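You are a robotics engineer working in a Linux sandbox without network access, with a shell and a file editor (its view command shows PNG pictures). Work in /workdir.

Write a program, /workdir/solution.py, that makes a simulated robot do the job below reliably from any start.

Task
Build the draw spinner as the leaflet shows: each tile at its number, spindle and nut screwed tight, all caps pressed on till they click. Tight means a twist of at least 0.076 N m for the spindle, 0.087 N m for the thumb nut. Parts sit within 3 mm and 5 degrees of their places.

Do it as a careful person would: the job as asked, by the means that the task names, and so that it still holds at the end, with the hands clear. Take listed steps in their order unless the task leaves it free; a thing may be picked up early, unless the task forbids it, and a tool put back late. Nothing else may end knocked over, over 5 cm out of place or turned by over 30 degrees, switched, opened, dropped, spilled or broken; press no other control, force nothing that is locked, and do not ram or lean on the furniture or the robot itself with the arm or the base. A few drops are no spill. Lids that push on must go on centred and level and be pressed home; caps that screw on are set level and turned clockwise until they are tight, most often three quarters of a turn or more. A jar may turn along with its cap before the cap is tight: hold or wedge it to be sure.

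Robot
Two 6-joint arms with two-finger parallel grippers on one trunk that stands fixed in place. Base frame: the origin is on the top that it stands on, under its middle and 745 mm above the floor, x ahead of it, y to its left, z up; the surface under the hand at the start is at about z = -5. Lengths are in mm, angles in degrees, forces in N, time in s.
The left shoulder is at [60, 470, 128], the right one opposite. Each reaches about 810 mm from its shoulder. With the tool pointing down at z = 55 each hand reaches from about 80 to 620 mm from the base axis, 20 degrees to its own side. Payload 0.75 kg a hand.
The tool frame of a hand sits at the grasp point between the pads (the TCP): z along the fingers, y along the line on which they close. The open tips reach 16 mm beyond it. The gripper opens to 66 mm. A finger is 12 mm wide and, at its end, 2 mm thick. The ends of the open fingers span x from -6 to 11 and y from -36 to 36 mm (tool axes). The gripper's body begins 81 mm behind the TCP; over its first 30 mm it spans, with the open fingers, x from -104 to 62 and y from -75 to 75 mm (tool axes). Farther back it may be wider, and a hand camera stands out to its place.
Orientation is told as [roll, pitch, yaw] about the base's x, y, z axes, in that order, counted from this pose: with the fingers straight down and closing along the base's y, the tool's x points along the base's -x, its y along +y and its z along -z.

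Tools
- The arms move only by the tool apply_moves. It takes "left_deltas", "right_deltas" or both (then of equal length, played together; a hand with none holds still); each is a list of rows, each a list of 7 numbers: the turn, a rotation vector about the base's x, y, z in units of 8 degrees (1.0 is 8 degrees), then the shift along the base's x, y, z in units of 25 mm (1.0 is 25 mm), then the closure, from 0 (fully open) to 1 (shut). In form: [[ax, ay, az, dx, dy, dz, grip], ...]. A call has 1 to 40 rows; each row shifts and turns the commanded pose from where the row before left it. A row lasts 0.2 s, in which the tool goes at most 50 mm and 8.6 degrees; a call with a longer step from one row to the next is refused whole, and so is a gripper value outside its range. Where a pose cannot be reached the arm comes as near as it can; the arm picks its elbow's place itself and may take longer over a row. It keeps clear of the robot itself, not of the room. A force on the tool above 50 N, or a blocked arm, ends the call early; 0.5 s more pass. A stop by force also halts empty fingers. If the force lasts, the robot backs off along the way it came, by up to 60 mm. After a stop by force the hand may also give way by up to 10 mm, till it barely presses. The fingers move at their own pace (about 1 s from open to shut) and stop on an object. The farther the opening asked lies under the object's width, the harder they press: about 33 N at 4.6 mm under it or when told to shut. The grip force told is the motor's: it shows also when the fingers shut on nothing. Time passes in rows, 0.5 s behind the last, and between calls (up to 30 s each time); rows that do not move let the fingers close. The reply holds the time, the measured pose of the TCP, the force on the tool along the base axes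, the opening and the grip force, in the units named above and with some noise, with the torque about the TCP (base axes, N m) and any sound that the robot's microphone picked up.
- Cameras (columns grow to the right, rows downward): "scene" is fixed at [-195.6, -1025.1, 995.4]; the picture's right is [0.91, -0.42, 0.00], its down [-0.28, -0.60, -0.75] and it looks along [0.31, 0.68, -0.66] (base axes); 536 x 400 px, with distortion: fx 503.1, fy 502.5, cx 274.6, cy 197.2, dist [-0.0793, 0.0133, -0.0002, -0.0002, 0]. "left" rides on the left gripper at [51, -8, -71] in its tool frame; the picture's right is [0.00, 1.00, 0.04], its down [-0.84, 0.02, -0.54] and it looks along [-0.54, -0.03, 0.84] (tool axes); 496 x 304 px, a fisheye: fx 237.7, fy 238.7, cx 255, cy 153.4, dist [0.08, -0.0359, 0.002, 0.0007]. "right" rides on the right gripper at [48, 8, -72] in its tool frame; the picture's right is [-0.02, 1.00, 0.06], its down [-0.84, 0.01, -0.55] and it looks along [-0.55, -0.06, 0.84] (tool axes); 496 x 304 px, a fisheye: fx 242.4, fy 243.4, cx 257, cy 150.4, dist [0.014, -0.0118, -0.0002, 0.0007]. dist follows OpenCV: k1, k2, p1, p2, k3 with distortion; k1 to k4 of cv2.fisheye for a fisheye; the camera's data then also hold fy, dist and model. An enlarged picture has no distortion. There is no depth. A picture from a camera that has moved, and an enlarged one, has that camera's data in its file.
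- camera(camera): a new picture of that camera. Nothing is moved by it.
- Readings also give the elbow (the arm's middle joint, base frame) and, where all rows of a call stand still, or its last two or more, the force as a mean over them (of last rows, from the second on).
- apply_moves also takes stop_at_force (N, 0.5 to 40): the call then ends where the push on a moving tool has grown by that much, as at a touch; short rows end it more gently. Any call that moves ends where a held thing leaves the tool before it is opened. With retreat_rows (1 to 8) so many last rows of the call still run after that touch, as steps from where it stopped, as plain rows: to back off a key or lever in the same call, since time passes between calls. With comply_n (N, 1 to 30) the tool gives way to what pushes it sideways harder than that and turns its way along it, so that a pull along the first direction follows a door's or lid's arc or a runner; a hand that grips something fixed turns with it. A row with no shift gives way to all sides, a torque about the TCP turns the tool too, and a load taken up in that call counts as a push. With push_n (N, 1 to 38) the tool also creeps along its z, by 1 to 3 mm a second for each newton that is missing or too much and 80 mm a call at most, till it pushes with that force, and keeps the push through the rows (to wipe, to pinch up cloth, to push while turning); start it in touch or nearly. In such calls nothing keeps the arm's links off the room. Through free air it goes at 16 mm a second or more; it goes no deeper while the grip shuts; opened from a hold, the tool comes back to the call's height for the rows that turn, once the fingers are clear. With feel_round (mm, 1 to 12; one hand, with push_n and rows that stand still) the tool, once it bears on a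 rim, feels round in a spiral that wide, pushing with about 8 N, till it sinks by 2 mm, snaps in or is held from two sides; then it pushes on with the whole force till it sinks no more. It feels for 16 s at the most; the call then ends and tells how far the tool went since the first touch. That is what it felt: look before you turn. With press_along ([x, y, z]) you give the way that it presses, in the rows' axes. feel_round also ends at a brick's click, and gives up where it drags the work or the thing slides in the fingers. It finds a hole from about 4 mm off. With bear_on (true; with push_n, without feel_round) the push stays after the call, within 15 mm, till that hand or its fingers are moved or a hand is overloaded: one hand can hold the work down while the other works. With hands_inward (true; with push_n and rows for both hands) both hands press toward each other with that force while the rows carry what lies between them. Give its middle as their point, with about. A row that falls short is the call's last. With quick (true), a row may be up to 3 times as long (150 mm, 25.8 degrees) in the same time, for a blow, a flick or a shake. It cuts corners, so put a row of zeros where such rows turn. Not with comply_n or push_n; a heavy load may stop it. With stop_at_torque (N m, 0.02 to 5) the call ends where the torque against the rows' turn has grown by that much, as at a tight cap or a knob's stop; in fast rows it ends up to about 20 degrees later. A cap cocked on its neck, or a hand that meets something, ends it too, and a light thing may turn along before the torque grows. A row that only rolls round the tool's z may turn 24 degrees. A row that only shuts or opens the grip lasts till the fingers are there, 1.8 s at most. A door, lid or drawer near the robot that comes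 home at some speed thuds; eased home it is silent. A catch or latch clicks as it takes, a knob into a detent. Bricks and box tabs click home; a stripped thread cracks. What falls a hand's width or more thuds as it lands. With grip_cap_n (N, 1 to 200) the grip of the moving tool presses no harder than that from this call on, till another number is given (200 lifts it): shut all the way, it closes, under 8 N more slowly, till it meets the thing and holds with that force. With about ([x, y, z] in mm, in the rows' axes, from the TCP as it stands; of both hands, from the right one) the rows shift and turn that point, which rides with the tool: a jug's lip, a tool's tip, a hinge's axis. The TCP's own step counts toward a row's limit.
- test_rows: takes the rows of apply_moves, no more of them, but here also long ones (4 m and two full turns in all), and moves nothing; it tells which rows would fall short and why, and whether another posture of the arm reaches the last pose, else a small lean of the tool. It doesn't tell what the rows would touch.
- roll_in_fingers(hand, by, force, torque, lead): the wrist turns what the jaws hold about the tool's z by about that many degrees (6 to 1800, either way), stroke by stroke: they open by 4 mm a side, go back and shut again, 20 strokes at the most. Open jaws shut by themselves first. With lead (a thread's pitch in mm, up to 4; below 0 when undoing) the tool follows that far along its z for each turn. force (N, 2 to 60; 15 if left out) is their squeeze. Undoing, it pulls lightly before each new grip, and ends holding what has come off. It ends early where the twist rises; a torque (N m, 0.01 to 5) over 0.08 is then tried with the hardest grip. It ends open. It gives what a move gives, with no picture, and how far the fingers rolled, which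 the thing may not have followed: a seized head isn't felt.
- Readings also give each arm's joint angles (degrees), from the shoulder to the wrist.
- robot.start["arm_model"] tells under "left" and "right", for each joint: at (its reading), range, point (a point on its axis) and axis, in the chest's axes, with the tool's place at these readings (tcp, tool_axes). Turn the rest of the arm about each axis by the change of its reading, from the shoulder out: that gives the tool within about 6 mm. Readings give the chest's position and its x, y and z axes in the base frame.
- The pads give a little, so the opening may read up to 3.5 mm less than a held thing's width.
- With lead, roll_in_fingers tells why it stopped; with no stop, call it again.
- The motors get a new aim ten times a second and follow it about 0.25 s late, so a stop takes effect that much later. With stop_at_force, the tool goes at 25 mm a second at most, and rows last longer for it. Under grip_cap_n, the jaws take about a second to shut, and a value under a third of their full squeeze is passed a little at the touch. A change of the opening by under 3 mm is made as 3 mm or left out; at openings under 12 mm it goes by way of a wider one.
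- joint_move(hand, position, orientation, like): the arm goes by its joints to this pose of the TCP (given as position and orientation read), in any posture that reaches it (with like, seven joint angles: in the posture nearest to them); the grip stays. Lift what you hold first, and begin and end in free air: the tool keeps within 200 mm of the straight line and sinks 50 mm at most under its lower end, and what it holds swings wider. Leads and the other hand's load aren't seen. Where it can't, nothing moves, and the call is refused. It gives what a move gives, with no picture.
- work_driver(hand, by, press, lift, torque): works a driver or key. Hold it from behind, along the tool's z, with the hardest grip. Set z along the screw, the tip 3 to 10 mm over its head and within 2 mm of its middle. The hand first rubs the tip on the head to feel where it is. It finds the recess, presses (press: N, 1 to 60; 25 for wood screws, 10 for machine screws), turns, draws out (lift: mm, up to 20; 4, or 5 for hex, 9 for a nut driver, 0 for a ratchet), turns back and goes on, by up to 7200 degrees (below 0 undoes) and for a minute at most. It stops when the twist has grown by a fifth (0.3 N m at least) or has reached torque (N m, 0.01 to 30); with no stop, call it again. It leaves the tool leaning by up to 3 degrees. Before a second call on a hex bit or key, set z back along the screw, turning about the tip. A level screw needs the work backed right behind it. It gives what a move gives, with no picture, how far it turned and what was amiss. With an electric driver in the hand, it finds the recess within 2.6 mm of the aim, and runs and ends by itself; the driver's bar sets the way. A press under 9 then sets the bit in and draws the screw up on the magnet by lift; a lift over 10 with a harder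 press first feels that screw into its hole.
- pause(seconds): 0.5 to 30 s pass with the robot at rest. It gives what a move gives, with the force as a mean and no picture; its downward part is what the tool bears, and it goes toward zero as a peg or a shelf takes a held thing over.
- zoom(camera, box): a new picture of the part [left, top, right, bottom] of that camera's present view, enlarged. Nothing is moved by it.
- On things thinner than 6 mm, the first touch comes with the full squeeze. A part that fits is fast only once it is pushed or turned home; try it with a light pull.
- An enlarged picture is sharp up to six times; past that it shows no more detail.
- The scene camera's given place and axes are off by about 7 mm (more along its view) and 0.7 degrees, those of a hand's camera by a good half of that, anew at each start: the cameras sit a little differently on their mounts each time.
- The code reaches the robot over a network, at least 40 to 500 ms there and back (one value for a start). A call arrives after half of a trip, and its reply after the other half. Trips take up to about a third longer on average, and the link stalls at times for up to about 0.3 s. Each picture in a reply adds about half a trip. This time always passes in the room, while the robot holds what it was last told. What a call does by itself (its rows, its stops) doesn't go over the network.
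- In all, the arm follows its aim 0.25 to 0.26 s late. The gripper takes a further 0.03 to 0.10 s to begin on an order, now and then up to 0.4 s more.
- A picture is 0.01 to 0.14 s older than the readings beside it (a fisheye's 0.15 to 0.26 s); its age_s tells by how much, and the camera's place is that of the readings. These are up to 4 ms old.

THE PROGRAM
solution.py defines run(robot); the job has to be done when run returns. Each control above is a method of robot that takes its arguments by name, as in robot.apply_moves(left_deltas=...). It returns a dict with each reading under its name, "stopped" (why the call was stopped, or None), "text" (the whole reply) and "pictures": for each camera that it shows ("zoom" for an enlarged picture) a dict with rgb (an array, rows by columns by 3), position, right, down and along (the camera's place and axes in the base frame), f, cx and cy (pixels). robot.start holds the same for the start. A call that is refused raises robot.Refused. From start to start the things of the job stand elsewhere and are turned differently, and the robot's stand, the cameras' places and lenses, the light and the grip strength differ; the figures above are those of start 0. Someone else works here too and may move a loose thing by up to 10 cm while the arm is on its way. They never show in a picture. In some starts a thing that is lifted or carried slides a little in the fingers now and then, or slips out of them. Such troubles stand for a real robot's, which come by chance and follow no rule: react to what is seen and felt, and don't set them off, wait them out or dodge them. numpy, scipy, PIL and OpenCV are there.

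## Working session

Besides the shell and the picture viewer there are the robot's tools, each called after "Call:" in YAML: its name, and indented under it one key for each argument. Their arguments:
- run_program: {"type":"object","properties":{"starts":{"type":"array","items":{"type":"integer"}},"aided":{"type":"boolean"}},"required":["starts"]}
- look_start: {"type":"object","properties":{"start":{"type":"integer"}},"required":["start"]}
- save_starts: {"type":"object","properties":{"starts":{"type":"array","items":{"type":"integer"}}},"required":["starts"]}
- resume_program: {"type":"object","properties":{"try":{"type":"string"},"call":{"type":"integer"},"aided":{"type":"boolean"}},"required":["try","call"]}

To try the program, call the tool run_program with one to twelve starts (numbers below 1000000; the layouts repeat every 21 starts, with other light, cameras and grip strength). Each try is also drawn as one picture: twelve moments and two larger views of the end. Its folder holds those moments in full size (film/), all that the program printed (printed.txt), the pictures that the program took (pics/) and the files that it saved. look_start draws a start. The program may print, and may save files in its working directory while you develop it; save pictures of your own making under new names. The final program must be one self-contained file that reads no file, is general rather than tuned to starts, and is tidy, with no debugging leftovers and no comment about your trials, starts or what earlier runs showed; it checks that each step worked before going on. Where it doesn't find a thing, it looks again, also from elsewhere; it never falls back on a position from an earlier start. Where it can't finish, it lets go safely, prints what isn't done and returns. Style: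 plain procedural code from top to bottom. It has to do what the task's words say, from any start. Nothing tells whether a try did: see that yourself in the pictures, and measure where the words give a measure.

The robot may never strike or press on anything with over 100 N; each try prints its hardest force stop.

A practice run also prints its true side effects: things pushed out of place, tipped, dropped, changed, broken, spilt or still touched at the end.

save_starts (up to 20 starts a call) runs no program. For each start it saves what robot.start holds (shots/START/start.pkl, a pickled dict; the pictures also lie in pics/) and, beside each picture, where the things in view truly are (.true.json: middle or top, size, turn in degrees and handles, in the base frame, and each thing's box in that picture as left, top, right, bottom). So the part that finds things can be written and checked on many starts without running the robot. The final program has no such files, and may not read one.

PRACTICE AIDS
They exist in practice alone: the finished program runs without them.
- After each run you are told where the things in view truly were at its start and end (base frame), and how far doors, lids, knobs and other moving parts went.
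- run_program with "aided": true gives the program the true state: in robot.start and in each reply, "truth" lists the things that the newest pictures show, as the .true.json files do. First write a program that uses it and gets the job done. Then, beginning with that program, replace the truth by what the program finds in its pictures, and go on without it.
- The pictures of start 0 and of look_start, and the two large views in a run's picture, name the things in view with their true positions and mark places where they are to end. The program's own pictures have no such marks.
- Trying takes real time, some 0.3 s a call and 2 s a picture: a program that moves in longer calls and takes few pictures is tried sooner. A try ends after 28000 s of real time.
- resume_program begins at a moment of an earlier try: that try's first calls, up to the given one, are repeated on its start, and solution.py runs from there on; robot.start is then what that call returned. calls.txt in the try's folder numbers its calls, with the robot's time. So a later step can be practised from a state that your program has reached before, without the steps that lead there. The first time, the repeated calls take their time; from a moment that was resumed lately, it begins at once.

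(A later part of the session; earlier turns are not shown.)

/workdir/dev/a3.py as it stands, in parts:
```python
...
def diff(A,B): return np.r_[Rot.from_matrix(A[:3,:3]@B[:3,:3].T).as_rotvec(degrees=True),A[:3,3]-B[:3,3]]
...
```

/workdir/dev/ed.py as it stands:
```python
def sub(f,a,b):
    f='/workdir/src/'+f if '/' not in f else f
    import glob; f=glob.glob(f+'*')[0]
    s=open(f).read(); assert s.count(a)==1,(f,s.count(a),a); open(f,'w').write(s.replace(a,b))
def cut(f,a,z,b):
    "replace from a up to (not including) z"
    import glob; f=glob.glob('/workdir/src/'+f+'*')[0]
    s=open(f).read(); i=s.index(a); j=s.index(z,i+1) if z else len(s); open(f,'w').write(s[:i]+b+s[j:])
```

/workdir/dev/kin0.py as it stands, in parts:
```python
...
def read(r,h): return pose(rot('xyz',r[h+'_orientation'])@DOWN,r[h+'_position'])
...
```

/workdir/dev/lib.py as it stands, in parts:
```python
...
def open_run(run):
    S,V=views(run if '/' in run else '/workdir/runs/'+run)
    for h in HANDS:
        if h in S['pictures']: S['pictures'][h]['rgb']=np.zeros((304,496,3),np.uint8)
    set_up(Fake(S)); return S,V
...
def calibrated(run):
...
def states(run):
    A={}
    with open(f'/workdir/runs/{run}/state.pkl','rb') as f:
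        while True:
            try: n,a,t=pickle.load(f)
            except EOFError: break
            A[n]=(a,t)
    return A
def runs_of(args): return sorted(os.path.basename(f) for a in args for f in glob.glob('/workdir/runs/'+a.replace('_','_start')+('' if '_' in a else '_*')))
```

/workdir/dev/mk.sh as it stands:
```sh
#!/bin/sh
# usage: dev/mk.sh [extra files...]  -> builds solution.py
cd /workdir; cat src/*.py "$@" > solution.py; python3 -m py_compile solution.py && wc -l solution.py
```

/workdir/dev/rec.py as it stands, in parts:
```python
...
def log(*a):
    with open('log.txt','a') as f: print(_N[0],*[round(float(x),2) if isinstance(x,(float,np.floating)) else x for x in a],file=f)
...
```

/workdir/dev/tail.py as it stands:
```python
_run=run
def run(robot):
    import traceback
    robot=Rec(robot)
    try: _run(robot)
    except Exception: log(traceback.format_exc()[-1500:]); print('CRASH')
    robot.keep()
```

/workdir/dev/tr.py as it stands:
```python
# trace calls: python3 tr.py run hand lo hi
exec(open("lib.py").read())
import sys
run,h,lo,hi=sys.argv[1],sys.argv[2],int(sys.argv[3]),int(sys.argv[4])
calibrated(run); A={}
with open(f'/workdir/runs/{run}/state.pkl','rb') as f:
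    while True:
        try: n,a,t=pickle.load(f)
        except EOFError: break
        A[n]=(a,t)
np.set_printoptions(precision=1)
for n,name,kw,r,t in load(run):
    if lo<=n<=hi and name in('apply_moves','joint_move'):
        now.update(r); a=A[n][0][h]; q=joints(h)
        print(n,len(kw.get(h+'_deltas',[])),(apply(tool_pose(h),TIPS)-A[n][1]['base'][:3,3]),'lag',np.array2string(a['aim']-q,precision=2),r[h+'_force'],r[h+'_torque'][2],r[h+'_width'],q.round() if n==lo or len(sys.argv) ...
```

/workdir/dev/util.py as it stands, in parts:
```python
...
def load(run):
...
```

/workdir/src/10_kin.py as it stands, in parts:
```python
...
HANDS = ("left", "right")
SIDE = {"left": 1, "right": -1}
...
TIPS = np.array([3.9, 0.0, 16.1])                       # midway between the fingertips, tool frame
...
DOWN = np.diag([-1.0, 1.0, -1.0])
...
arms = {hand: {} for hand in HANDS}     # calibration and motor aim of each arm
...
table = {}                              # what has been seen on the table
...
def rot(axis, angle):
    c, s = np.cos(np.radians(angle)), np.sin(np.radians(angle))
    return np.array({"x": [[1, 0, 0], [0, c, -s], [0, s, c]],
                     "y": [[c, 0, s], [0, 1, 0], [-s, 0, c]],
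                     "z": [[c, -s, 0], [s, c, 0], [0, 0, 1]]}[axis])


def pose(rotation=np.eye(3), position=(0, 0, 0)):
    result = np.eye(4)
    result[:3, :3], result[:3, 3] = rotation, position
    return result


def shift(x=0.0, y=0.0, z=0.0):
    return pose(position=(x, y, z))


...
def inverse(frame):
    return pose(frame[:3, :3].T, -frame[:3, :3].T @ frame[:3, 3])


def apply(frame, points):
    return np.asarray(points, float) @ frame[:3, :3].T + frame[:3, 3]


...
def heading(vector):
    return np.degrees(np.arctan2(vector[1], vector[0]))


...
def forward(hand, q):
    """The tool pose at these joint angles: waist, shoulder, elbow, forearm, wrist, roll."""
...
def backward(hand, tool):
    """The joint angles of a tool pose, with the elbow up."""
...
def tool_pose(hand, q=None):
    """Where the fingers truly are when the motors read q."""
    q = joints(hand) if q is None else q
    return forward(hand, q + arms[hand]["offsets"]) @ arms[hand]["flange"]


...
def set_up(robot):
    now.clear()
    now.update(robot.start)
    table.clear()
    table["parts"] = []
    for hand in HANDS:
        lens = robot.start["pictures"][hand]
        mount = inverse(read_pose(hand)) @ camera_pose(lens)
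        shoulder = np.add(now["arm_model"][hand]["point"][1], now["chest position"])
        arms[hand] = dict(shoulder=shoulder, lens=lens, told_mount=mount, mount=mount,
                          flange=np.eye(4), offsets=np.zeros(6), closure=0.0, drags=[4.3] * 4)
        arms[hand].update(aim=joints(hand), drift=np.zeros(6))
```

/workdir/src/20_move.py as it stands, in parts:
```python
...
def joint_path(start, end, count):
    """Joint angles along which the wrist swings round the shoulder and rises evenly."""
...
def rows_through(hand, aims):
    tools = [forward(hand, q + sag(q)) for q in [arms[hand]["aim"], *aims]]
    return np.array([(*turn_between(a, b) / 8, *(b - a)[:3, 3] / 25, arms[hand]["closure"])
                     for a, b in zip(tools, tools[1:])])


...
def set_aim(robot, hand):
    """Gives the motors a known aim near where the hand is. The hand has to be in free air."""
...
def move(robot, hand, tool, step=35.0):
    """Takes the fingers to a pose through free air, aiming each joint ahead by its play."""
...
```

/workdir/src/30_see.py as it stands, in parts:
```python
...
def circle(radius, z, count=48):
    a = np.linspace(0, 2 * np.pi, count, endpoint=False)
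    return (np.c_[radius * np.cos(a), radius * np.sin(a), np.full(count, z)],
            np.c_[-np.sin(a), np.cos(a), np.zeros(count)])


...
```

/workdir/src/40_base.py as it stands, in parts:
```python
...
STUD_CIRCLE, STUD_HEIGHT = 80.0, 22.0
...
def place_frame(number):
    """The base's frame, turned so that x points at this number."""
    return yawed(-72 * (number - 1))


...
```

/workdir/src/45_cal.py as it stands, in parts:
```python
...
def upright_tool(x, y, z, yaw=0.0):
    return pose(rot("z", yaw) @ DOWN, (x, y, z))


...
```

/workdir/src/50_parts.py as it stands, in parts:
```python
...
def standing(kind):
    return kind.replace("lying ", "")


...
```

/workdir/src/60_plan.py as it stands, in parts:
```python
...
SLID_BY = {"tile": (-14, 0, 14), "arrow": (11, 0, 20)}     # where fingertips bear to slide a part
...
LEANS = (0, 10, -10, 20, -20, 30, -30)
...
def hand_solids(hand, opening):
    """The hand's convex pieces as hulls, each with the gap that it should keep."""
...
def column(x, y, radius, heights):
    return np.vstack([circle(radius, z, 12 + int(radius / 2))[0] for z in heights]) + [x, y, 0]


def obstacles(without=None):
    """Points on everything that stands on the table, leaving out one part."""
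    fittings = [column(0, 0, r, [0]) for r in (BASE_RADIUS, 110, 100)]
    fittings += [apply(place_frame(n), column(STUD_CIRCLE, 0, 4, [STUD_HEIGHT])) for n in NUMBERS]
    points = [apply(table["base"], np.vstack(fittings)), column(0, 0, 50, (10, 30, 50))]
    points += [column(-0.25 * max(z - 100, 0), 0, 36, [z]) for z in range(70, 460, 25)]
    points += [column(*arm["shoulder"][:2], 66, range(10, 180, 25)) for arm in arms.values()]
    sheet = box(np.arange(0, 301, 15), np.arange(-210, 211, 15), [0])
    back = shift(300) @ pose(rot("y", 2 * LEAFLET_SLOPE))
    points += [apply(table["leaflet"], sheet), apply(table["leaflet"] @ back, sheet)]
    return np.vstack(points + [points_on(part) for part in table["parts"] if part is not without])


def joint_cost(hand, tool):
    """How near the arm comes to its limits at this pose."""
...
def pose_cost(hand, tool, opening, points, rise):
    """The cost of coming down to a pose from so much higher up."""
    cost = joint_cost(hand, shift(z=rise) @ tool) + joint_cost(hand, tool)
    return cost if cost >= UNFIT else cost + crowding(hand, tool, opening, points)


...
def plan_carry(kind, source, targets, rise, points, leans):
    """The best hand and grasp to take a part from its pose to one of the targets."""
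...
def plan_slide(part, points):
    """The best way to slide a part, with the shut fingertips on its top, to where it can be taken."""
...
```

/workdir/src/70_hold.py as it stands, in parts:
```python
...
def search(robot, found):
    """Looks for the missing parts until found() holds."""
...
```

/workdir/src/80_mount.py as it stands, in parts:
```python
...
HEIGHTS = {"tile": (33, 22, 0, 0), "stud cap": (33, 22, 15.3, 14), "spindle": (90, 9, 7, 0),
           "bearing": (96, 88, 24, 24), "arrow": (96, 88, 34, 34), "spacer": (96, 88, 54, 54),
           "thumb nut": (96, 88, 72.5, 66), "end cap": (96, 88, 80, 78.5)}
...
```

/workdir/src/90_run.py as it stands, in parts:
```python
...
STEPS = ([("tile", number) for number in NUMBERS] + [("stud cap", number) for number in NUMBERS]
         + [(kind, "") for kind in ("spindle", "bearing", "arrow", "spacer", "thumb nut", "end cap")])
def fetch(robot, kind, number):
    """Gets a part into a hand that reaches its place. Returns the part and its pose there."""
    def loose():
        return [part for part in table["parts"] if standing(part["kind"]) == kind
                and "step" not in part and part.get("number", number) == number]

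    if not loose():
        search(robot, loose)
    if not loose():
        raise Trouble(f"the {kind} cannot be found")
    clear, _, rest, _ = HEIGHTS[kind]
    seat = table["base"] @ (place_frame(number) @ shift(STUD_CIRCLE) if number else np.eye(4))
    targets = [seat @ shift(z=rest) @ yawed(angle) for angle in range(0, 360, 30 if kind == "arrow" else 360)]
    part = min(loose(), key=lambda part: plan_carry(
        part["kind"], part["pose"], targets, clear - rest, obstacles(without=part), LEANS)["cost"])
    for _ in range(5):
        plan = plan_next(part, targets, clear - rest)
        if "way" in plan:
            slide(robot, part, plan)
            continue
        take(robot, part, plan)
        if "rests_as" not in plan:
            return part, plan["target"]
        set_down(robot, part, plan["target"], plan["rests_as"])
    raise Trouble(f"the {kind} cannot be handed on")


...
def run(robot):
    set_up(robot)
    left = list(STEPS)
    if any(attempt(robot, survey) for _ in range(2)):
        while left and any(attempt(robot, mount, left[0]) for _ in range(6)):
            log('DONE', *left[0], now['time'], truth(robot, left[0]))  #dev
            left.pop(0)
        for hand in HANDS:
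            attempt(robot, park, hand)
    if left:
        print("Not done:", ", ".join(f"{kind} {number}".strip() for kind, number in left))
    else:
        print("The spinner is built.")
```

```bash
cd /workdir && awk '$1>=165 && $1<=222' runs/036_start55/log.txt | cut -c1-150; cd dev; python3 tr.py 036_start55 left 200 221 q | cut -c1-170 | tail -16; cd ..; awk '$1>=498 && $1<=512' runs/036_start60/log.txt | cut -c1-130; for r in 033_start45 036_start57 036_start64; do grep -B2 -A3 "TROUBLE the stud cap is no" runs/$r/log.txt | grep -E "PLAN|found|close"| cut -c1-130; done
```

```text
166  after [-1.4  2.3  1.1] 0.46 1.0
167 DONE tile 1 273.9 [([-11.8, -4.3, 6.6], -77.0, 0)]
167 PLAN None 191.32 tile 2 left 191.32 181.21 lean 20 None [168.3 357.7 -10. ] [232.9  49.9  16.4]
171  close [-0.1 -0.1 -0.1 -1.1  2.3  0.3] 0.88 1.0
173     settle [-0.9  0.4 -0.9] 4.97
174     settle [ 0.2  0.3 -0.6] 3.1
174     lower [ 0.2  0.3 17.4] [ 0.  0. 18.] -1.2
175     lower [ 0.1 -0.6 14.6] [ 0.   0.  15.3] 0.73
176     lower [ 0.1 -0.4 12.1] [ 0.   0.1 12.6] -0.48
177     lower [ 0.1 -0.5  9.9] [ 0.   0.1 10. ] 0.74
178     lower [ 0.4 -0.4  6.8] [0.  0.1 7.4] 0.3
179     lower [ 0.3 -0.6  4.8] [0.  0.1 4.9] 0.25
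180     lower [-0.  -0.3  2.2] [0.  0.1 2.4] 0.11
181     lower [ 0.3 -0.2  0.6] [0.  0.1 0.2] 0.71
181  at [ 0.3 -0.2  0.6]
183  shut 55.0 32.8 [-0.2 -0.6 -0.1 -0.   0.1  0.1] 0.86 0.86
185 ! apply_moves stopped in row 3 (left hand): the held thing left the tool; the commanded pose is now the measured one
186 TROUBLE the left arm was stopped: stopped in row 3 (left hand): the held thing left the tool; the commanded pose is now the measured one [([284.1,
194 search left [203.8 308.3 201.4]
194  found tile 2 [173.3 348.2  -3.2] 0.88
194 PLAN None 190.6 tile 2 left 190.6 187.15 lean 10 None [162.  356.6 -10.2] [232.9  49.9  16.4]
196 ! apply_moves left hand out of reach, approached as far as the arm can: row 3 (row 3: the arm would meet the robot's body; short by 8.0 mm and 0.0
198  close [-0.  -0.1  0.4 -0.9  1.1  0.3] 0.86 1.0
199 ! apply_moves left hand out of reach, approached as far as the arm can: row 1 (row 1: the arm would meet the robot's body; short by 10.0 mm and 1.
200 ! apply_moves left hand out of reach, approached as far as the arm can: row 5 (row 5: the arm would meet the robot's body; short by 3.0 mm and 0.0
200     settle [ 0.1 -1.2 20.5] 4.05
201 ! apply_moves left hand out of reach, approached as far as the arm can: row 5 (row 5: the arm would meet the robot's body; short by 3.0 mm and 0.0
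201     settle [ 0.6 -1.  20.7] 5.13
202     settle [ 1.6 -0.8 20.8] 3.63
203     settle [ 2.  -0.5 21.3] 4.23
204     settle [ 1.3 -0.7 21.3] 3.51
205     settle [ 0.5 -0.8 21.1] 3.82
206     settle [ 0.9 -1.  22.1] 4.35
207     settle [ 1.1 -1.1 21.2] 3.67
208     settle [ 1.4 -1.1 21. ] 3.89
209     settle [ 1.7 -0.8 20.9] 3.62
210     settle [ 1.2 -0.4 20.9] 3.12
211     settle [ 1.6 -1.1 21.4] 3.82
211     lower [ 1.6 -1.1 39.4] [ 0.  0. 18.] -0.37
213 TROUBLE the fingers do not get down beside the tile [([284.1, -104.5, -18.4], -126.0, 0)]
217 PLAN None 185.05 tile 2 left 185.05 181.6 lean 10 None [162.  355.2  -9.8] [232.9  49.9  16.4]
219 ! apply_moves left hand out of reach, approached as far as the arm can: row 2 (row 2: the arm would meet the robot's body; short by 12.0 mm and 0.
221 TROUBLE it found no way there; nothing moved [([284.1, -104.5, -18.4], -126.0, 0)]
203 9 [-99.  364.9  16.7] lag [ 0.88 -7.14  4.85  0.9  -8.   -2.65] [0.5, -1.4, 3.6] 0.01 65.9 [-61. 101. 139.  13.  55.  58.] 
204 9 [-99.7 364.8  16.6] lag [ 1.1  -7.84  4.93  1.01 -8.12 -2.72] [-0.7, -1.2, 3.3] -0.02 65.9 [-62. 102. 139.  13.  55.  58.] 
205 9 [-100.5  364.7   16.5] lag [ 1.42 -8.03  5.32  1.15 -8.61 -3.28] [0.6, -0.7, 3.4] -0.09 65.9 [-62. 101. 139.  13.  55.  58.] 
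206 9 [-100.1  364.4   17.4] lag [ 1.49 -8.61  5.72  1.28 -9.04 -3.55] [0.1, -1.8, 3.7] -0.04 65.9 [-62. 102. 139.  13.  55.  58.] 
207 9 [-99.9 364.4  16.5] lag [ 1.62 -8.76  5.97  1.32 -9.1  -3.37] [0.0, -0.5, 3.5] 0.05 65.9 [-62. 102. 139.  13.  55.  57.] 
208 9 [-99.6 364.3  16.3] lag [ 1.64 -9.01  6.31  1.43 -9.36 -4.01] [0.0, -1.4, 3.4] -0.04 65.9 [-62. 101. 139.  13.  55.  58.] 
209 9 [-99.3 364.7  16.3] lag [ 1.52 -9.66  6.43  1.55 -9.43 -4.35] [0.6, -0.7, 3.2] -0.13 65.9 [-61. 102. 139.  13.  55.  58.] 
210 9 [-99.8 365.   16.2] lag [ 1.69 -9.94  6.78  1.63 -9.93 -4.21] [0.3, -3.8, 1.7] 0.07 65.9 [-62. 102. 139.  13.  55.  58.] 
211 9 [-99.5 364.4  16.8] lag [  1.76 -10.42   7.15   1.73 -10.2   -4.5 ] [1.4, -1.2, 3.0] -0.04 65.9 [-62. 102. 139.  13.  55.  58.] 
212 2 [-100.2  366.4   17. ] lag [  1.71  -9.88   6.91   1.61 -10.02  -4.37] [2.6, -3.0, -2.9] -0.1 65.9 [-61. 102. 139.  13.  55.  58.] 
214 11 [-85.3 333.7 151.6] lag [ 0.85  0.48  9.82 -0.22 -3.33 -2.44] [0.9, 1.8, -5.4] 0.07 65.9 [-63. 111. 117.  11.  80.  65.] 
215 0 [-84.6 332.5 149.3] lag [-0.07 -0.33  0.51  0.   -0.14 -0.18] [2.4, 0.9, 3.0] -0.08 65.9 [-63. 111. 118.  11.  79.  64.] 
216 0 [-84.6 332.4 149. ] lag [-0.01 -0.22  0.52 -0.05 -0.17 -0.21] [2.1, -0.4, 3.4] -0.06 65.9 [-63. 111. 118.  11.  79.  64.] 
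217 0 [-84.6 332.4 149. ] lag [-0.01 -0.22  0.52 -0.05 -0.17 -0.21] [0.8, 0.1, 3.7] -0.09 65.9 [-63. 111. 118.  11.  79.  64.] 
218 4 [-103.1  367.8   58.5] lag [ 0.14 -0.47  0.39  0.08 -0.08 -0.58] [0.3, -0.5, 4.4] -0.1 65.9 [-61. 107. 133.  11.  68.  60.] 
219 3 [-103.3  369.2   24.7] lag [-0.2  -2.3   1.71  0.53 -3.61 -0.91] [1.4, -0.7, 4.2] -0.05 65.9 [-61. 103. 138.  12.  59.  58.] 
498     lower [1.2 1.  2. ] [-0.1 -0.  -1.3] 3.59
499  touch right lean 11.94 [ 0.4 -0.   0.3] 1.99
500   push 12 [ 0.2  0.1 -0.2] [5.0, 7.3, 15.6]
501   push 18.0 [ 0.1 -0.2 -0.2] [9.9, 11.7, 22.5]
502   push 24.0 [-0.4 -0.5 -0.9] [3.2, 4.8, 25.4]
503   push 30.0 [-0.4 -0.4 -0.9] [12.1, 14.4, 32.9]
504   push 36.0 [-0.4 -0.5 -0.9] [4.7, 6.8, 35.5]
505   push 42.0 [-0.5 -0.4 -1. ] [3.3, 5.2, 39.2]
506 ! apply_moves stops so far: 1, the hardest at 50 N | stopped in row 2 (right hand): the force on the tool passed its limit at 
507 TROUBLE the right arm was stopped: stopped in row 2 (right hand): the force on the tool passed its limit at 50 N (the readings
508 ! apply_moves stops so far: 1, the hardest at 50 N
509 ! joint_move stops so far: 1, the hardest at 50 N
510 ! apply_moves stops so far: 1, the hardest at 50 N
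511 ! joint_move stops so far: 1, the hardest at 50 N
512  after [ 2.2  1.7 -0.3] 0.94 1.0
551 PLAN stud cap None right 78.01 78.01 lean 0 None [ 302.9 -310.2   -5.9] [406.2 -35.3  34.6]
556  close [ 0.   0.   0.  -8.   4.6 -0. ] 0.0 1.0
561 PLAN stud cap None right 78.11 78.11 lean 0 None [ 291.3 -196.4   -6.1] [406.2 -35.3  34.6]
565  close [-0.1 -0.   0.   1.2  0.7  0.8] 0.91 1.0
482 PLAN None 98.31 stud cap None right 98.31 98.31 lean -10 None [ 255.4 -218.6   -4. ] [422.5 -15.2  36.2]
487  close [ 0.   0.   0.  -1.   8.1 -0. ] 0.0 1.0
492 PLAN None 177.86 stud cap None right 177.86 153.22 lean 10 None [ 174.2 -336.4   -4.6] [422.5 -15.2  36.2]
496  close [ 0.   0.   0.   1.6 -0.3  1. ] 0.88 1.0
424 PLAN None 60.77 stud cap None right 222.94 60.77 lean 0 stud cap [ 387.7 -215.2   -8.4] [150.   -0.   -8.5]
429  close [0.  0.  0.  6.  8.1 0. ] 0.0 1.0
434 PLAN None 60.77 stud cap None right 224.79 60.77 lean 0 stud cap [ 279.  -233.9   -8.7] [150.    0.   -8.5]
438  close [-0.   0.   0.   0.3  1.  -0.1] 0.85 1.0
```

```bash
cd /workdir/dev && cat > ex12.py <<'EOF'
def run(robot):
    set_up(robot); rng=np.random.default_rng(0); out=[]
    for hand in HANDS: move(robot,hand,upright_tool(*tool_pose(hand)[:2,3],260)); move(robot,hand,upright_tool(330,450*SIDE[hand],200)); set_aim(robot,hand)
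    for i in range(360):
        hand=HANDS[i%2]; s=SIDE[hand]; own=i%3>0
        c=np.r_[arms[hand]['shoulder'][:2],0] if own else np.zeros(3)
        az=-s*rng.uniform(-10,100) if own else s*rng.uniform(-10,100)
        d=rot('z',az)[:,0]; lean=rng.choice([0,0,10,-10,20,-20,30,-30,40,-40]); z=rng.choice([0,0,20,45])
        r0,r1=(330,90) if own else (200,40)
        yaw=heading(c+d*150-arms[hand]['shoulder'])+rng.uniform(-150,150)
        tools=[pose(rot('z',yaw)@DOWN@rot('y',lean),c+d*r+[0,0,z])@shift(*-TIPS) for r in np.linspace(r0,r1,31)]
        qs=[backward(hand,t) for t in tools]
        aims=list(joint_path(arms[hand]['aim'],qs[0],9)[1:])+qs[1:]
        try: text=robot.test_rows(**{hand+'_deltas':rows_through(hand,aims).tolist()})
        except robot.Refused as e: text=dict(text='REFUSED '+str(e))
        if i<4: log({k:v for k,v in text.items() if k!='pictures'})
        out.append((hand,own,aims,text['text']))
    _pk.dump(out,open('tests.pkl','wb'))
EOF
./mk.sh dev/rec.py dev/ex12.py dev/tail.py
```

```text
1861 solution.py
```

Call:
run_program:
  starts: [55]
  aided: true

```text
start 55: the program ran to its end; ended at 65 s after 366 calls; force stops 0; side effects: none; picture: runs/037_start55/film.png
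truly, at the start (base frame, mm): yellow team tile middle [309.0, 367.0, -2.0], turned -102.0 degrees; green team tile middle [183.0, 349.0, -2.0], turned -114.0 degrees; red team tile middle [293.0, 200.0, -2.0], turned 100.0 degrees; blue team tile middle [439.0, -266.0, -2.0], turned -63.0 degrees; purple team tile middle [383.0, 250.0, -2.0], turned -76.0 degrees; ball bearing middle [203.0, -347.0, -4.0], turned 50.0 degrees; spinner arrow middle [21.0, 144.0, 1.0], turned 41.0 degrees; white spacer middle [415.0, -109.0, -4.0], turned -135.0 degrees; brass stud cap middle [79.0, -137.0, -3.0], turned 82.0 degrees; brass stud cap middle [86.0, -178.0, -3.0], turned -120.0 degrees; brass stud cap middle [122.0, -225.0, -3.0], turned 11.0 degrees; brass stud cap middle [253.0, -272.0, -3.0], turned 17.0 degrees; brass stud cap middle [316.0, -388.0, -3.0], turned 106.0 degrees; spindle middle [320.0, -209.0, 0.0], turned -148.0 degrees; thumb nut middle [114.0, 17.0, -3.0], turned 139.0 degrees; green end cap middle [205.0, -425.0, -1.0], turned -46.0 degrees
truly, at the end (base frame, mm): yellow team tile middle [309.0, 367.0, -2.0], turned -102.0 degrees; green team tile middle [183.0, 349.0, -2.0], turned -114.0 degrees; red team tile middle [293.0, 200.0, -2.0], turned 100.0 degrees; blue team tile middle [439.0, -266.0, -2.0], turned -63.0 degrees; purple team tile middle [383.0, 250.0, -2.0], turned -76.0 degrees; ball bearing middle [203.0, -347.0, -4.0], turned 50.0 degrees; spinner arrow middle [21.0, 144.0, 1.0], turned 41.0 degrees; white spacer middle [415.0, -109.0, -4.0], turned -135.0 degrees; brass stud cap middle [79.0, -137.0, -3.0], turned 82.0 degrees; brass stud cap middle [86.0, -178.0, -3.0], turned -120.0 degrees; brass stud cap middle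 [122.0, -225.0, -3.0], turned 11.0 degrees; brass stud cap middle [253.0, -272.0, -3.0], turned 17.0 degrees; brass stud cap middle [316.0, -388.0, -3.0], turned 106.0 degrees; spindle middle [320.0, -209.0, 0.0], turned -148.0 degrees; thumb nut middle [114.0, 17.0, -3.0], turned 139.0 degrees; green end cap middle [205.0, -425.0, -1.0], turned -46.0 degrees
```

```bash
cd /workdir && grep -v "^[0-9]* !" runs/037*/log.txt | head -5 | cut -c1-900; grep "^196 " runs/036_start55/log.txt
```

```text
7 {'stopped': None, 'text': "left hand would fall short: row 26, 27, 28, 29, 30, 31, 32, 33, 34, 35, 36, 37, 38, 39 (row 26: the arm would meet the robot's body; short by 6.0 mm and 0.0 degrees; no clear posture reaches the last pose from here)", 'left hand would fall short': "row 26, 27, 28, 29, 30, 31, 32, 33, 34, 35, 36, 37, 38, 39 (row 26: the arm would meet the robot's body; short by 6.0 mm and 0.0 degrees; no clear posture reaches the last pose from here)", 'truth': [{'name': 'yellow team tile', 'centre': [309.0, 367.0, -2.0], 'size': [106.0, 56.0, 14.0], 'yaw': -102.0, 'tilt': 0, 'foot_top_z': [-9.0, 5.0]}, {'name': 'green team tile', 'centre': [183.0, 349.0, -2.0], 'size': [106.0, 56.0, 14.0], 'yaw': -114.0, 'tilt': 0, 'foot_top_z': [-9.0, 5.0]}, {'name': 'red team tile', 'centre': [293.0, 200.0, -2.0], 'size': [106.0, 56.0, 14.0], 'yaw': 100.0, 'tilt': 0, 'foot_top_z': [-9.0, 5.
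8 {'stopped': None, 'text': "right hand would fall short: row 31, 32, 33, 34, 35, 36, 37, 38, 39 (row 31: the arm would meet the robot's body; short by 10.0 mm and 0.0 degrees; no clear posture reaches the last pose from here)", 'right hand would fall short': "row 31, 32, 33, 34, 35, 36, 37, 38, 39 (row 31: the arm would meet the robot's body; short by 10.0 mm and 0.0 degrees; no clear posture reaches the last pose from here)", 'truth': [{'name': 'yellow team tile', 'centre': [309.0, 367.0, -2.0], 'size': [106.0, 56.0, 14.0], 'yaw': -102.0, 'tilt': 0, 'foot_top_z': [-9.0, 5.0]}, {'name': 'green team tile', 'centre': [183.0, 349.0, -2.0], 'size': [106.0, 56.0, 14.0], 'yaw': -114.0, 'tilt': 0, 'foot_top_z': [-9.0, 5.0]}, {'name': 'red team tile', 'centre': [293.0, 200.0, -2.0], 'size': [106.0, 56.0, 14.0], 'yaw': 100.0, 'tilt': 0, 'foot_top_z': [-9.0, 5.0]}, {'name': 'blue team tile', 'cen
9 {'stopped': None, 'text': "left hand would fall short: row 25, 26, 27, 28, 29, 30, 31, 32, 33, 34, 35, 36, 37, 38, 39 (row 25: the arm would meet the robot's body; short by 6.0 mm and 0.0 degrees; no clear posture reaches the last pose from here)", 'left hand would fall short': "row 25, 26, 27, 28, 29, 30, 31, 32, 33, 34, 35, 36, 37, 38, 39 (row 25: the arm would meet the robot's body; short by 6.0 mm and 0.0 degrees; no clear posture reaches the last pose from here)", 'truth': [{'name': 'yellow team tile', 'centre': [309.0, 367.0, -2.0], 'size': [106.0, 56.0, 14.0], 'yaw': -102.0, 'tilt': 0, 'foot_top_z': [-9.0, 5.0]}, {'name': 'green team tile', 'centre': [183.0, 349.0, -2.0], 'size': [106.0, 56.0, 14.0], 'yaw': -114.0, 'tilt': 0, 'foot_top_z': [-9.0, 5.0]}, {'name': 'red team tile', 'centre': [293.0, 200.0, -2.0], 'size': [106.0, 56.0, 14.0], 'yaw': 100.0, 'tilt': 0, 'foot_top_z': [
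10 {'stopped': None, 'text': "right hand would fall short: row 37, 38, 39 (row 37: the arm would meet the robot's body; short by 8.0 mm and 0.0 degrees; no clear posture reaches the last pose from here)", 'right hand would fall short': "row 37, 38, 39 (row 37: the arm would meet the robot's body; short by 8.0 mm and 0.0 degrees; no clear posture reaches the last pose from here)", 'truth': [{'name': 'yellow team tile', 'centre': [309.0, 367.0, -2.0], 'size': [106.0, 56.0, 14.0], 'yaw': -102.0, 'tilt': 0, 'foot_top_z': [-9.0, 5.0]}, {'name': 'green team tile', 'centre': [183.0, 349.0, -2.0], 'size': [106.0, 56.0, 14.0], 'yaw': -114.0, 'tilt': 0, 'foot_top_z': [-9.0, 5.0]}, {'name': 'red team tile', 'centre': [293.0, 200.0, -2.0], 'size': [106.0, 56.0, 14.0], 'yaw': 100.0, 'tilt': 0, 'foot_top_z': [-9.0, 5.0]}, {'name': 'blue team tile', 'centre': [439.0, -266.0, -2.0], 'size': [106.0, 56.0
196 ! apply_moves left hand out of reach, approached as far as the arm can: row 3 (row 3: the arm would meet the robot's body; short by 8.0 mm and 0.0 degrees)
```

```bash
cd /workdir/dev && cat > t2.py <<'EOF'
exec(open("lib.py").read())
import re,collections
np.set_printoptions(precision=0,suppress=True,linewidth=200)
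open_run('037_start55'); T=pickle.load(open('../runs/037_start55/tests.pkl','rb')); C=collections.Counter(); B={True:[],False:[]}
for hand,own,aims,text in T:
    m=re.search(r'\(row (\d+): ([^;]*); short by ([\d.]+) mm and ([\d.]+)',text)
    C[own,m and m.group(2)[:50] or text[:40],bool(m and int(m.group(1))>9)]+=1
    if m and 'body' in m.group(2) and int(m.group(1))>9:
        k=int(m.group(1))-1; a,b=forward(hand,aims[k-1]),forward(hand,aims[k]); d=(a-b)[:3,3]
        B[own].append((hand,shift(*d/np.linalg.norm(d)*float(m.group(3)))@b))
for k in C: print(k,C[k])
def gaps(hand,t,pts):
    near=apply(inverse(t),pts); return np.array([(near@h.equations[:,:3].T+h.equations[:,3]).max(1).min() for h,w in hand_solids(hand,66)])
for own in B:
    G=[]
    for hand,t in B[own]:
        pts=column(*arms[hand]['shoulder'][:2],66,range(10,180,25)) if own else np.vstack([column(0,0,50,(10,30,50))]+[column(-0.25*max(z-100,0),0,36,[z]) for z in range(70,460,25)])
        g=gaps(hand,t,pts); q=backward(hand,t); c=arms[hand]['shoulder'] if own else np.zeros(3)
        G.append([min(g[0],g[2]),min(g[1],g[3]),*g[4:],g.min(),q[0]*SIDE[hand],q[5],np.hypot(*(t[:3,3]-c)[:2]),t[2,3]])
    G=np.array(G); print(own,len(G),np.percentile(G[:,5],[0,10,50,90,100])); print(G[np.argsort(-G[:,5])][[0,1,2,3,4,5,8,12,20,30,-20,-10,-2,-1]] if len(G)>31 else G)
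pickle.dump(B,open('out/B.pkl','wb'))
EOF
python3 t2.py
```

```text
(False, "the arm would meet the robot's body", True) 113
(True, "the arm would meet the robot's body", True) 238
(False, "the arm would meet the robot's body", False) 2
(False, 'joint 2, 5 at its end (1 is at the shoulder)', True) 1
(True, "the arm would meet the robot's body", False) 2
(False, 'every row is in reach', False) 3
(False, 'joint 4, 6 at its end (1 is at the shoulder)', True) 1
True 238 [-32. -12.  12.  30.  43.]
[[  48.   43.   51.   81.  109.   43.   34.  -45.  197.   12.]
 [  47.   42.   50.   80.  108.   42.  -16.  135.  195.   16.]
 [  46.   41.   49.   79.  103.   41.  -25.   50.  204.   12.]
 [  46.   40.   48.   78.  106.   40.  -10.  150.  189.   15.]
 [  44.   39.   47.   77.  105.   39. -133.   29.  189.   10.]
 [  45.   39.   47.   77.  105.   39.  -37.  -33.  199.   10.]
 [  42.   37.   45.   75.   99.   37. -115.  132.  196.   16.]
 [  39.   63.   53.  100.   34.   34.  -31.   -5.  132.   30.]
 [  30.   50.   40.   89.   30.   30.  -15.    3.  118.   10.]
 [  41.   27.   35.   65.   93.   27. -112. -142.  206.   15.]
 [  53.   30.  -15.   -9.   20.  -15.  -98.  -97.  189.   16.]
 [  26.    9.  -20.   12.   32.  -20.   23.   98.  173.   61.]
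 [  79.   53.    3.  -28.   30.  -28.  -92. -146.  211.   15.]
 [  30.   10.  -32.   44.   71.  -32.  -78. -129.  155.   60.]]
False 113 [-39. -30. -14.  -4.   6.]
[[   6.   17.   21.   69.   32.    6.  -79.  -61.   99.   30.]
 [   5.   17.   16.   58.   29.    5.  -79.   70.   96.   32.]
 [   5.   29.   19.   87.   57.    5.  -72.  108.   76.   35.]
 [   4.   20.   21.   63.    5.    4.  -78.  -57.   65.   32.]
 [   3.   13.   21.   62.   20.    3. -121.  -53.   88.   10.]
 [   3.    5.    4.   49.   12.    3.  -80.   57.   85.   14.]
 [  -2.    0.   -2.   42.    6.   -2.  -87.   94.   72.   59.]
 [   6.   -4.    3.   44.   41.   -4. -107.   59.  108.   10.]
 [  -1.    2.    2.   43.   -7.   -7.  -83.  -74.   57.   59.]
 [   5.   -9.    1.   35.   38.   -9.  -92. -127.  112.   16.]
 [   2.    9.  -24.   38.   56.  -24. -103.  -64.   74.   61.]
 [  38.   13.  -32.  -31.  -12.  -32.  -96. -147.  112.   61.]
 [  14.  -10.  -38.  -15.   36.  -38.  -93.  -24.   83.   59.]
 [  23.   -8.  -39.   -9.   33.  -39.  -93.  -20.  113.   55.]]
```

```bash
cd /workdir/dev && cat > t3.py <<'EOF'
exec(open("lib.py").read())
np.set_printoptions(precision=0,suppress=True,linewidth=200)
open_run('037_start55'); B=pickle.load(open('out/B.pkl','rb'))
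T=np.array([shift(*-arms[h]['shoulder'][:2])@t for h,t in B[True]])
def boxd(p,c,h): 
    d=abs(p-c)-h; return np.linalg.norm(np.maximum(d,0),axis=-1)+np.minimum(d.max(-1),0)
def model(x,n,kind):
    S=x[4:].reshape(n,4); P=np.einsum('nij,kj->nki',T[:,:3,:3],np.vstack([S[:,:3],S[:,:3]*[1,-1,1]]))+T[:,None,:3,3]
    if kind=='box': d=boxd(P,np.array([x[0],0,0]),x[1:4])
    else: d=np.hypot(np.maximum(np.hypot(P[...,0]-x[0],P[...,1])-x[1],0),np.maximum(P[...,2]-x[3],0))
    return (d-np.r_[S[:,3],S[:,3]]).min(1)
rng=np.random.default_rng(0)
for kind in ('box','cyl'):
  for S in ([(0,45,-45,30),(50,0,-70,30),(-70,0,-95,30)],[(0,33,0,20),(0,45,-45,30),(50,0,-70,30),(-70,0,-95,30),(0,40,-100,40)]):
    best=None
    for i in range(25):
        x0=np.r_[0,90,90,80,np.ravel(S)]; x1=x0+rng.normal(0,12,len(x0))
        r=least_squares(lambda x:np.r_[model(x,len(S),kind),(x-x0)/15],x1,loss='soft_l1',f_scale=2)
        if best is None or r.cost<best.cost: best=r
    print(kind,best.x[:4],best.x[4:].reshape(-1,4).tolist().__repr__()[:0],best.x[4:],np.percentile(model(best.x,len(S),kind),[0,2,10,50,90,98,100]))
EOF
python3 t3.py
```

```text
box [-5. 22. 15. 51.]  [ -1.  37. -35. 117.  94.  -0. -85.  69.  -4.  39. -90. 133.] [-10.  -9.  -5.   0.   7.  16.  32.]
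box [-4. 24. 15. 53.]  [  -2.   34.  -28.  112.   24.   59.  -38.   89.  113.    5.  -88.   51. -114.   17. -120.   94.   -4.   39.  -86.  129.] [-11.  -8.  -5.  -0.   5.  11.  20.]
cyl [ 15. 149.  90.  91.]  [  1.  53. -30.   0.  50.   0. -70.   0. -70.  -0. -95.   0.] [-0. -0. -0. -0. -0.  0.  0.]
cyl [  8. 149.  90.  76.]  [   7.   42.   -6.    0.   -3.   49.  -47.    0.   53.   -0.  -66.    0.  -76.   -3.  -92.    0.    4.   40. -113.   23.] [-0. -0. -0. -0. -0.  0.  0.]
```

```bash
cd /workdir/dev && cat > t3.py <<'EOF'
exec(open("lib.py").read())
np.set_printoptions(precision=0,suppress=True,linewidth=200)
open_run('037_start55'); B=pickle.load(open('out/B.pkl','rb'))
T=[(h,inverse(shift(*-arms[h]['shoulder'][:2])@t)) for h,t in B[True]]
Z=np.arange(10,190,20)
def model(x):
    pts=np.vstack([circle(r,z,60)[0] for r,z in zip(x[1:],Z)])+[x[0],0,0]; out=[]
    for h,t in T:
        near=apply(t,pts); near=near[np.linalg.norm(near-[0,0,-80],axis=1)<230]
        out.append(min((near@hl.equations[:,:3].T+hl.equations[:,3]).max(1).min()-0.15*w for hl,w in hand_solids(h,66)))
    return np.array(out)
x0=np.r_[0,[100,100,100,95,85,70,60,50,50]]
r=least_squares(lambda x:np.r_[model(x),np.diff(x[1:])/5],x0,loss='soft_l1',f_scale=3,diff_step=0.01,max_nfev=15)
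print(r.x,np.percentile(model(r.x),[0,2,10,50,90,98,100]))
m=model(r.x)
for k in np.argsort(m)[[0,1,2,3,-4,-3,-2,-1]]:
    h,t=B[True][k]; print(round(m[k]),apply(inverse(t),np.r_[arms[h]['shoulder'][:2],60]),t[:3,2]*100,t[2,3].round())
EOF
python3 t3.py
```

```text
[  6.  97. 101. 106.  78.  75.  66.  16.  19.  20.] [-29. -23. -12.  -0.   6.  11.  12.]
-29 [-130. -104.  -68.] [ 10.  14. -98.] 15.0
-26 [ 118.   82. -158.] [ 54.  35. -77.] 15.0
-24 [-124.  119.  -67.] [  6. -16. -98.] 15.0
-24 [ 115. -101. -129.] [ 58. -28. -77.] 35.0
11 [ -2. 170.  -5.] [ 10. -49. -87.] 57.0
12 [  -4. -166.    3.] [ 10. -49. -87.] 61.0
12 [  -1. -167.   -2.] [-27.  21. -94.] 59.0
12 [ 38. 161.  13.] [ 10. -33. -94.] 59.0
```

```bash
cd /workdir/dev && grep -c "out of reach" ../runs/0{33,34,36}*/log.txt | grep -v ":0"; python3 - <<'EOF'
from ed import *
sub('60','''    points += [column(*arm["shoulder"][:2], 66, range(10, 180, 25)) for arm in arms.values()]
''','''    points += [column(*arm["shoulder"][:2], radius, heights) for arm in arms.values()
               for radius, heights in ((116, (10, 30, 55)), (88, (70, 90)), (66, (110, 135, 160)))]
''')
sub('60','''    """The cost of coming down to a pose from so much higher up."""
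    cost = joint_cost(hand, shift(z=rise) @ tool) + joint_cost(hand, tool)
''','''    """The cost of coming down to a pose from so much higher up. A pose that failed costs more."""
    cost = joint_cost(hand, shift(z=rise) @ tool) + joint_cost(hand, tool)
    cost += 60 * sum((abs(tool - tried) < [0.12, 0.12, 0.12, 15]).all() for tried in table["tried"])
''')
sub('10','''    table["parts"] = []''','''    table.update(parts=[], tried=[])''')
sub('90','''        if "way" in plan:''','''        table["tried"].append(plan["take"])
        if "way" in plan:''')
sub('90','''            left.pop(0)
''','''            left.pop(0)
            table["tried"].clear()
''')
EOF
cat > p2.py <<'EOF'
# replan every PLAN of runs with the present code
exec(open("lib.py").read())
import sys,re
np.set_printoptions(precision=0,suppress=True,linewidth=200); last={}
def log(*a): last['a']=a
for run in runs_of(sys.argv[1:]):
    calibrated(run); A=states(run); n0=min(n for n in A if A[n][1].get('parts')); table.update(A[n0][1]); table['tried']=[]; out=[]
    for kind,number in STEPS:
        ps=[p for p in table['parts'] if standing(p['kind'])==kind and 'step' not in p and p.get('number',number)==number]
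        if not ps: out.append(f'{kind} missing'); continue
        clear,_,rest,_=HEIGHTS[kind]
        seat = table["base"] @ (place_frame(number) @ shift(STUD_CIRCLE) if number else np.eye(4))
        c=[plan_carry(p['kind'],p['pose'],[p['pose']],0,obstacles(p),LEANS)['cost']/2 for p in ps]; part=ps[int(np.argmin(c))]
        if min(c)>130: out.append(f"{kind}{number} {part['pose'][:2,3]} {min(c):.0f}"+(f" slide {plan_slide(part,obstacles(part))['cost']:.0f}" if kind in SLID_BY else ''))
        part.update(step=1,kind=kind,pose=seat@shift(z=rest))
    print(run,'; '.join(out))
EOF
python3 p2.py 026 034 036
```

```text
../runs/036_start55/log.txt:8
026_start42 
026_start43 
026_start44 tile missing
026_start47 
026_start48 tile4 [ 85. 307.] 5000 slide 120
026_start50 
034_start46 
034_start49 tile1 [223. 482.] 5000 slide 118
034_start51 stud cap5 [ 119. -364.] 255
034_start52 
034_start53 tile4 [ 527. -283.] 5000 slide 56
034_start54 
036_start53 tile4 [ 525. -285.] 5000 slide 52
036_start55 tile2 [168. 358.] 5000 slide 133; stud cap missing
036_start56 
036_start57 
036_start58 spindle missing
036_start59 
036_start60 
036_start61 
036_start62 
036_start64 
```

```bash
cd /workdir/dev && python3 - <<'EOF'
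from ed import *
sub('60','''    points += [column(*arm["shoulder"][:2], radius, heights) for arm in arms.values()
               for radius, heights in ((116, (10, 30, 55)),''','''    plinth = 116 if without and without["kind"] in SLID_BY else 104
    points += [column(*arm["shoulder"][:2], radius, heights) for arm in arms.values()
               for radius, heights in ((plinth, (10, 30, 55)),''')
EOF
cat > tw.py <<'EOF'
import glob,re,sys
for f in sorted(g for a in sys.argv[1:] for g in glob.glob(f'/workdir/runs/{a}_*/log.txt')):
    zs=[]; st=''
    for l in open(f):
        w=l.split()
        if len(w)<2: continue
        if w[1]=='stroke': st=w[3]
        if w[1]=='twist': zs.append((float(w[2]),float(w[5]))); fr=w[3]
        if w[1]=='DONE' and zs: print(f[14:25],w[2],'fr',fr,'stop',st,[z[0] for z in zs],'turn',round(zs[-1][1]-zs[0][1],1)); zs=[]; show=2
        if w[1]=='base' and 'show' in dir() and show: print('      base yaw',l[l.index('[')+1:].split()[2]) if abs(float(l[l.index('[')+1:].split()[2]))>0.3 else 0; show=0
EOF
python3 tw.py 036
```

```text
036_start53 spindle fr 0.14 stop -0.2 [0.21, 0.22, 0.46] turn 2.5
036_start53 thumb fr 0.15 stop -0.21 [0.22, 0.79] turn 0.6
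036_start56 spindle fr 0.1 stop -0.17 [0.16, 0.48] turn 0.6
036_start56 thumb fr 0.14 stop -0.21 [0.23, 0.53] turn 1.0
      base yaw -0.7
036_start57 spindle fr 0.15 stop -0.18 [0.19, 0.4] turn 1.0
      base yaw -0.8
036_start57 thumb fr 0.12 stop -0.17 [0.13, 0.14, 0.18, 0.16, 0.28, 0.27, 0.25, 0.26, 0.34] turn 11.6
      base yaw -0.4
036_start58 spindle fr 0.11 stop -0.16 [0.16, 0.29, 0.45] turn 2.2
036_start58 thumb fr 0.11 stop -0.19 [0.15, 0.55] turn 0.9
036_start59 spindle fr 0.1 stop -0.2 [0.22, 0.22, 0.28, 0.2, 0.39] turn 5.7
036_start59 thumb fr 0.13 stop -0.17 [0.08, 0.14, 0.21, 0.17, 0.2, 0.27, 0.36] turn 8.6
036_start60 spindle fr 0.1 stop -0.25 [0.21, 0.24, 0.35] turn 2.7
036_start60 thumb fr 0.1 stop -0.16 [0.18, 0.39] turn 0.9
036_start61 spindle fr 0.1 stop -0.21 [0.13, 0.49] turn 1.2
036_start61 thumb fr 0.08 stop -0.16 [0.2, 0.56] turn 0.7
036_start62 spindle fr 0.14 stop -0.2 [0.18, 0.4] turn 1.5
036_start62 thumb fr 0.11 stop -0.19 [0.21, 0.22, 0.34] turn 3.0
036_start64 spindle fr 0.14 stop -0.22 [0.21, 0.49] turn 1.1
      base yaw -0.5
036_start64 thumb fr 0.14 stop -0.22 [0.26, 0.42] turn 1.2
      base yaw -1.5
```

```bash
cd /workdir && awk '$1>=506 && $1<=545' runs/036_start60/log.txt | grep -vE "settle|lower" | sed 's/stops so far: 1, the hardest at 50 N//' | grep -vE "! (apply_moves|joint_move) $" | cut -c1-250 | head -22; for d in runs/03[46]_*; do echo $d $(grep -E "PRESSED|NO CLICK" $d/log.txt | awk '{print ($2=="NO"?"x" $4:$3)}') / $(grep " touch" $d/log.txt | awk '{printf "%.0f ",$5}'); done;  awk '$1>=680 && $1<=693' runs/034_start46/log.txt | grep -vE "settle|lower" | cut -c1-150
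```

```text
506 ! apply_moves  | stopped in row 2 (right hand): the force on the tool passed its limit at 50 N (the readings are from after the stop); the commanded pose is now the measured one
507 TROUBLE the right arm was stopped: stopped in row 2 (right hand): the force on the tool passed its limit at 50 N (the readings are from after the stop); the commanded pose is now the measured one [([2.9, 0.1, 21.9], -120.0, 0)]
512  after [ 2.2  1.7 -0.3] 0.94 1.0
515  base [ 0.  -0.  -0.  -1.  -1.1 -0.2] [22 22 22 23]
527  touch right lean 8.96 [ 0.6  0.9 -0.1] 1.96
528   push 12 [ 0.1  0.7 -0.1] [-1.1, -1.7, 15.1]
529   push 18.0 [-0.2  0.5 -0.2] [2.3, 3.7, 21.9]
530 ! apply_moves heard: snap | 
530   push 24.0 [ 0.   0.3 -1.2] [-3.8, -4.8, 22.6]
530  PRESSED 24.0 [ 0.   0.3 -1.2] [-3.8, -4.8, 22.6] [-0.1 -0.3 -0.3  0.3  0.6 -0. ]
533 DONE stud cap 3 804.2 [([1.5, -0.1, 20.9], -121.0, 0)]
533 PLAN None 60.77 stud cap None right 60.77 60.77 lean 0 None [ 344.9 -441.3   -5.2] [ 432.1 -101.7   35.4]
538  close [ 0.   0.1  0.  -0.8  0.1 -1.5] 0.8 1.0
runs/034_start46 18.0 24.0 24.0 x51.1 54.0 30.0 24.0 / 0 0 0 0 0 0 0 12 12 12 12 0 0 3 3
runs/034_start49 12 12 12 12 12 18.0 / 0 0 9 9 9 9 0 0 6 6 6 6
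runs/034_start51 18.0 12 12 12 12 30.0 / 0 0 0 0 0 6 6 6 0 0 0 0
runs/034_start52 12 12 12 12 12 24.0 / 0 0 0 0 0 0 0
runs/034_start53 /
runs/034_start54 30.0 24.0 24.0 24.0 24.0 / 0 0 0 0 6 0 0 0
runs/036_start53 12 12 12 12 12 18.0 / 0 0 9 0 0 0
runs/036_start55 /
runs/036_start56 12 18.0 18.0 12 18.0 24.0 / 0 0 0 6 0 6
runs/036_start57 18.0 24.0 24.0 24.0 12 12 / 0 0 0 0 9 0 6
runs/036_start58 12 12 12 12 12 30.0 / 0 0 0 12 0 6
runs/036_start59 18.0 18.0 18.0 24.0 12 24.0 / 3 3 0 0 3 6 6 0
runs/036_start60 24.0 24.0 24.0 30.0 24.0 24.0 / 0 6 6 6 6 12 9 0 0 0
runs/036_start61 24.0 24.0 30.0 24.0 30.0 12 / 0 0 0 0 0 0
runs/036_start62 24.0 24.0 30.0 30.0 30.0 12 / 0 3 3 6 0 0 0
runs/036_start64 12 12 12 12 18.0 30.0 / 0 0 0 3 0 0
684  touch right lean 11.99 [-0.7 -1.1  0.6] 1.99
685   push 12 [-1.2 -1.4  0.4] [5.0, 5.0, 14.5]
686   push 18.0 [-1.4 -2.1 -0.1] [7.7, 9.4, 20.7]
687   push 24.0 [-1.5 -2.3 -0. ] [7.4, 9.3, 26.2]
688   push 30.0 [-1.5 -2.4  0.1] [-4.0, -4.0, 27.2]
689   push 36.0 [-1.6 -2.6  0.2] [6.0, 7.6, 33.3]
690   push 42.0 [-1.8 -2.5  0.3] [2.7, 3.3, 38.3]
691   push 47.46 [-1.7 -2.6  0.4] [4.4, 4.5, 42.6]
692   push 48.4 [-1.8 -2.6  0.4] [0.5, -0.7, 42.8]
693   push 49.59 [-1.8 -2.7  0.4] [-3.9, -7.2, 41.7]
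693  NO CLICK 51.1 [-1.8 -2.7  0.4] [-3.9, -7.2, 41.7] [-0.3  0.2  0.4  0.9  0.2 -0. ]
```

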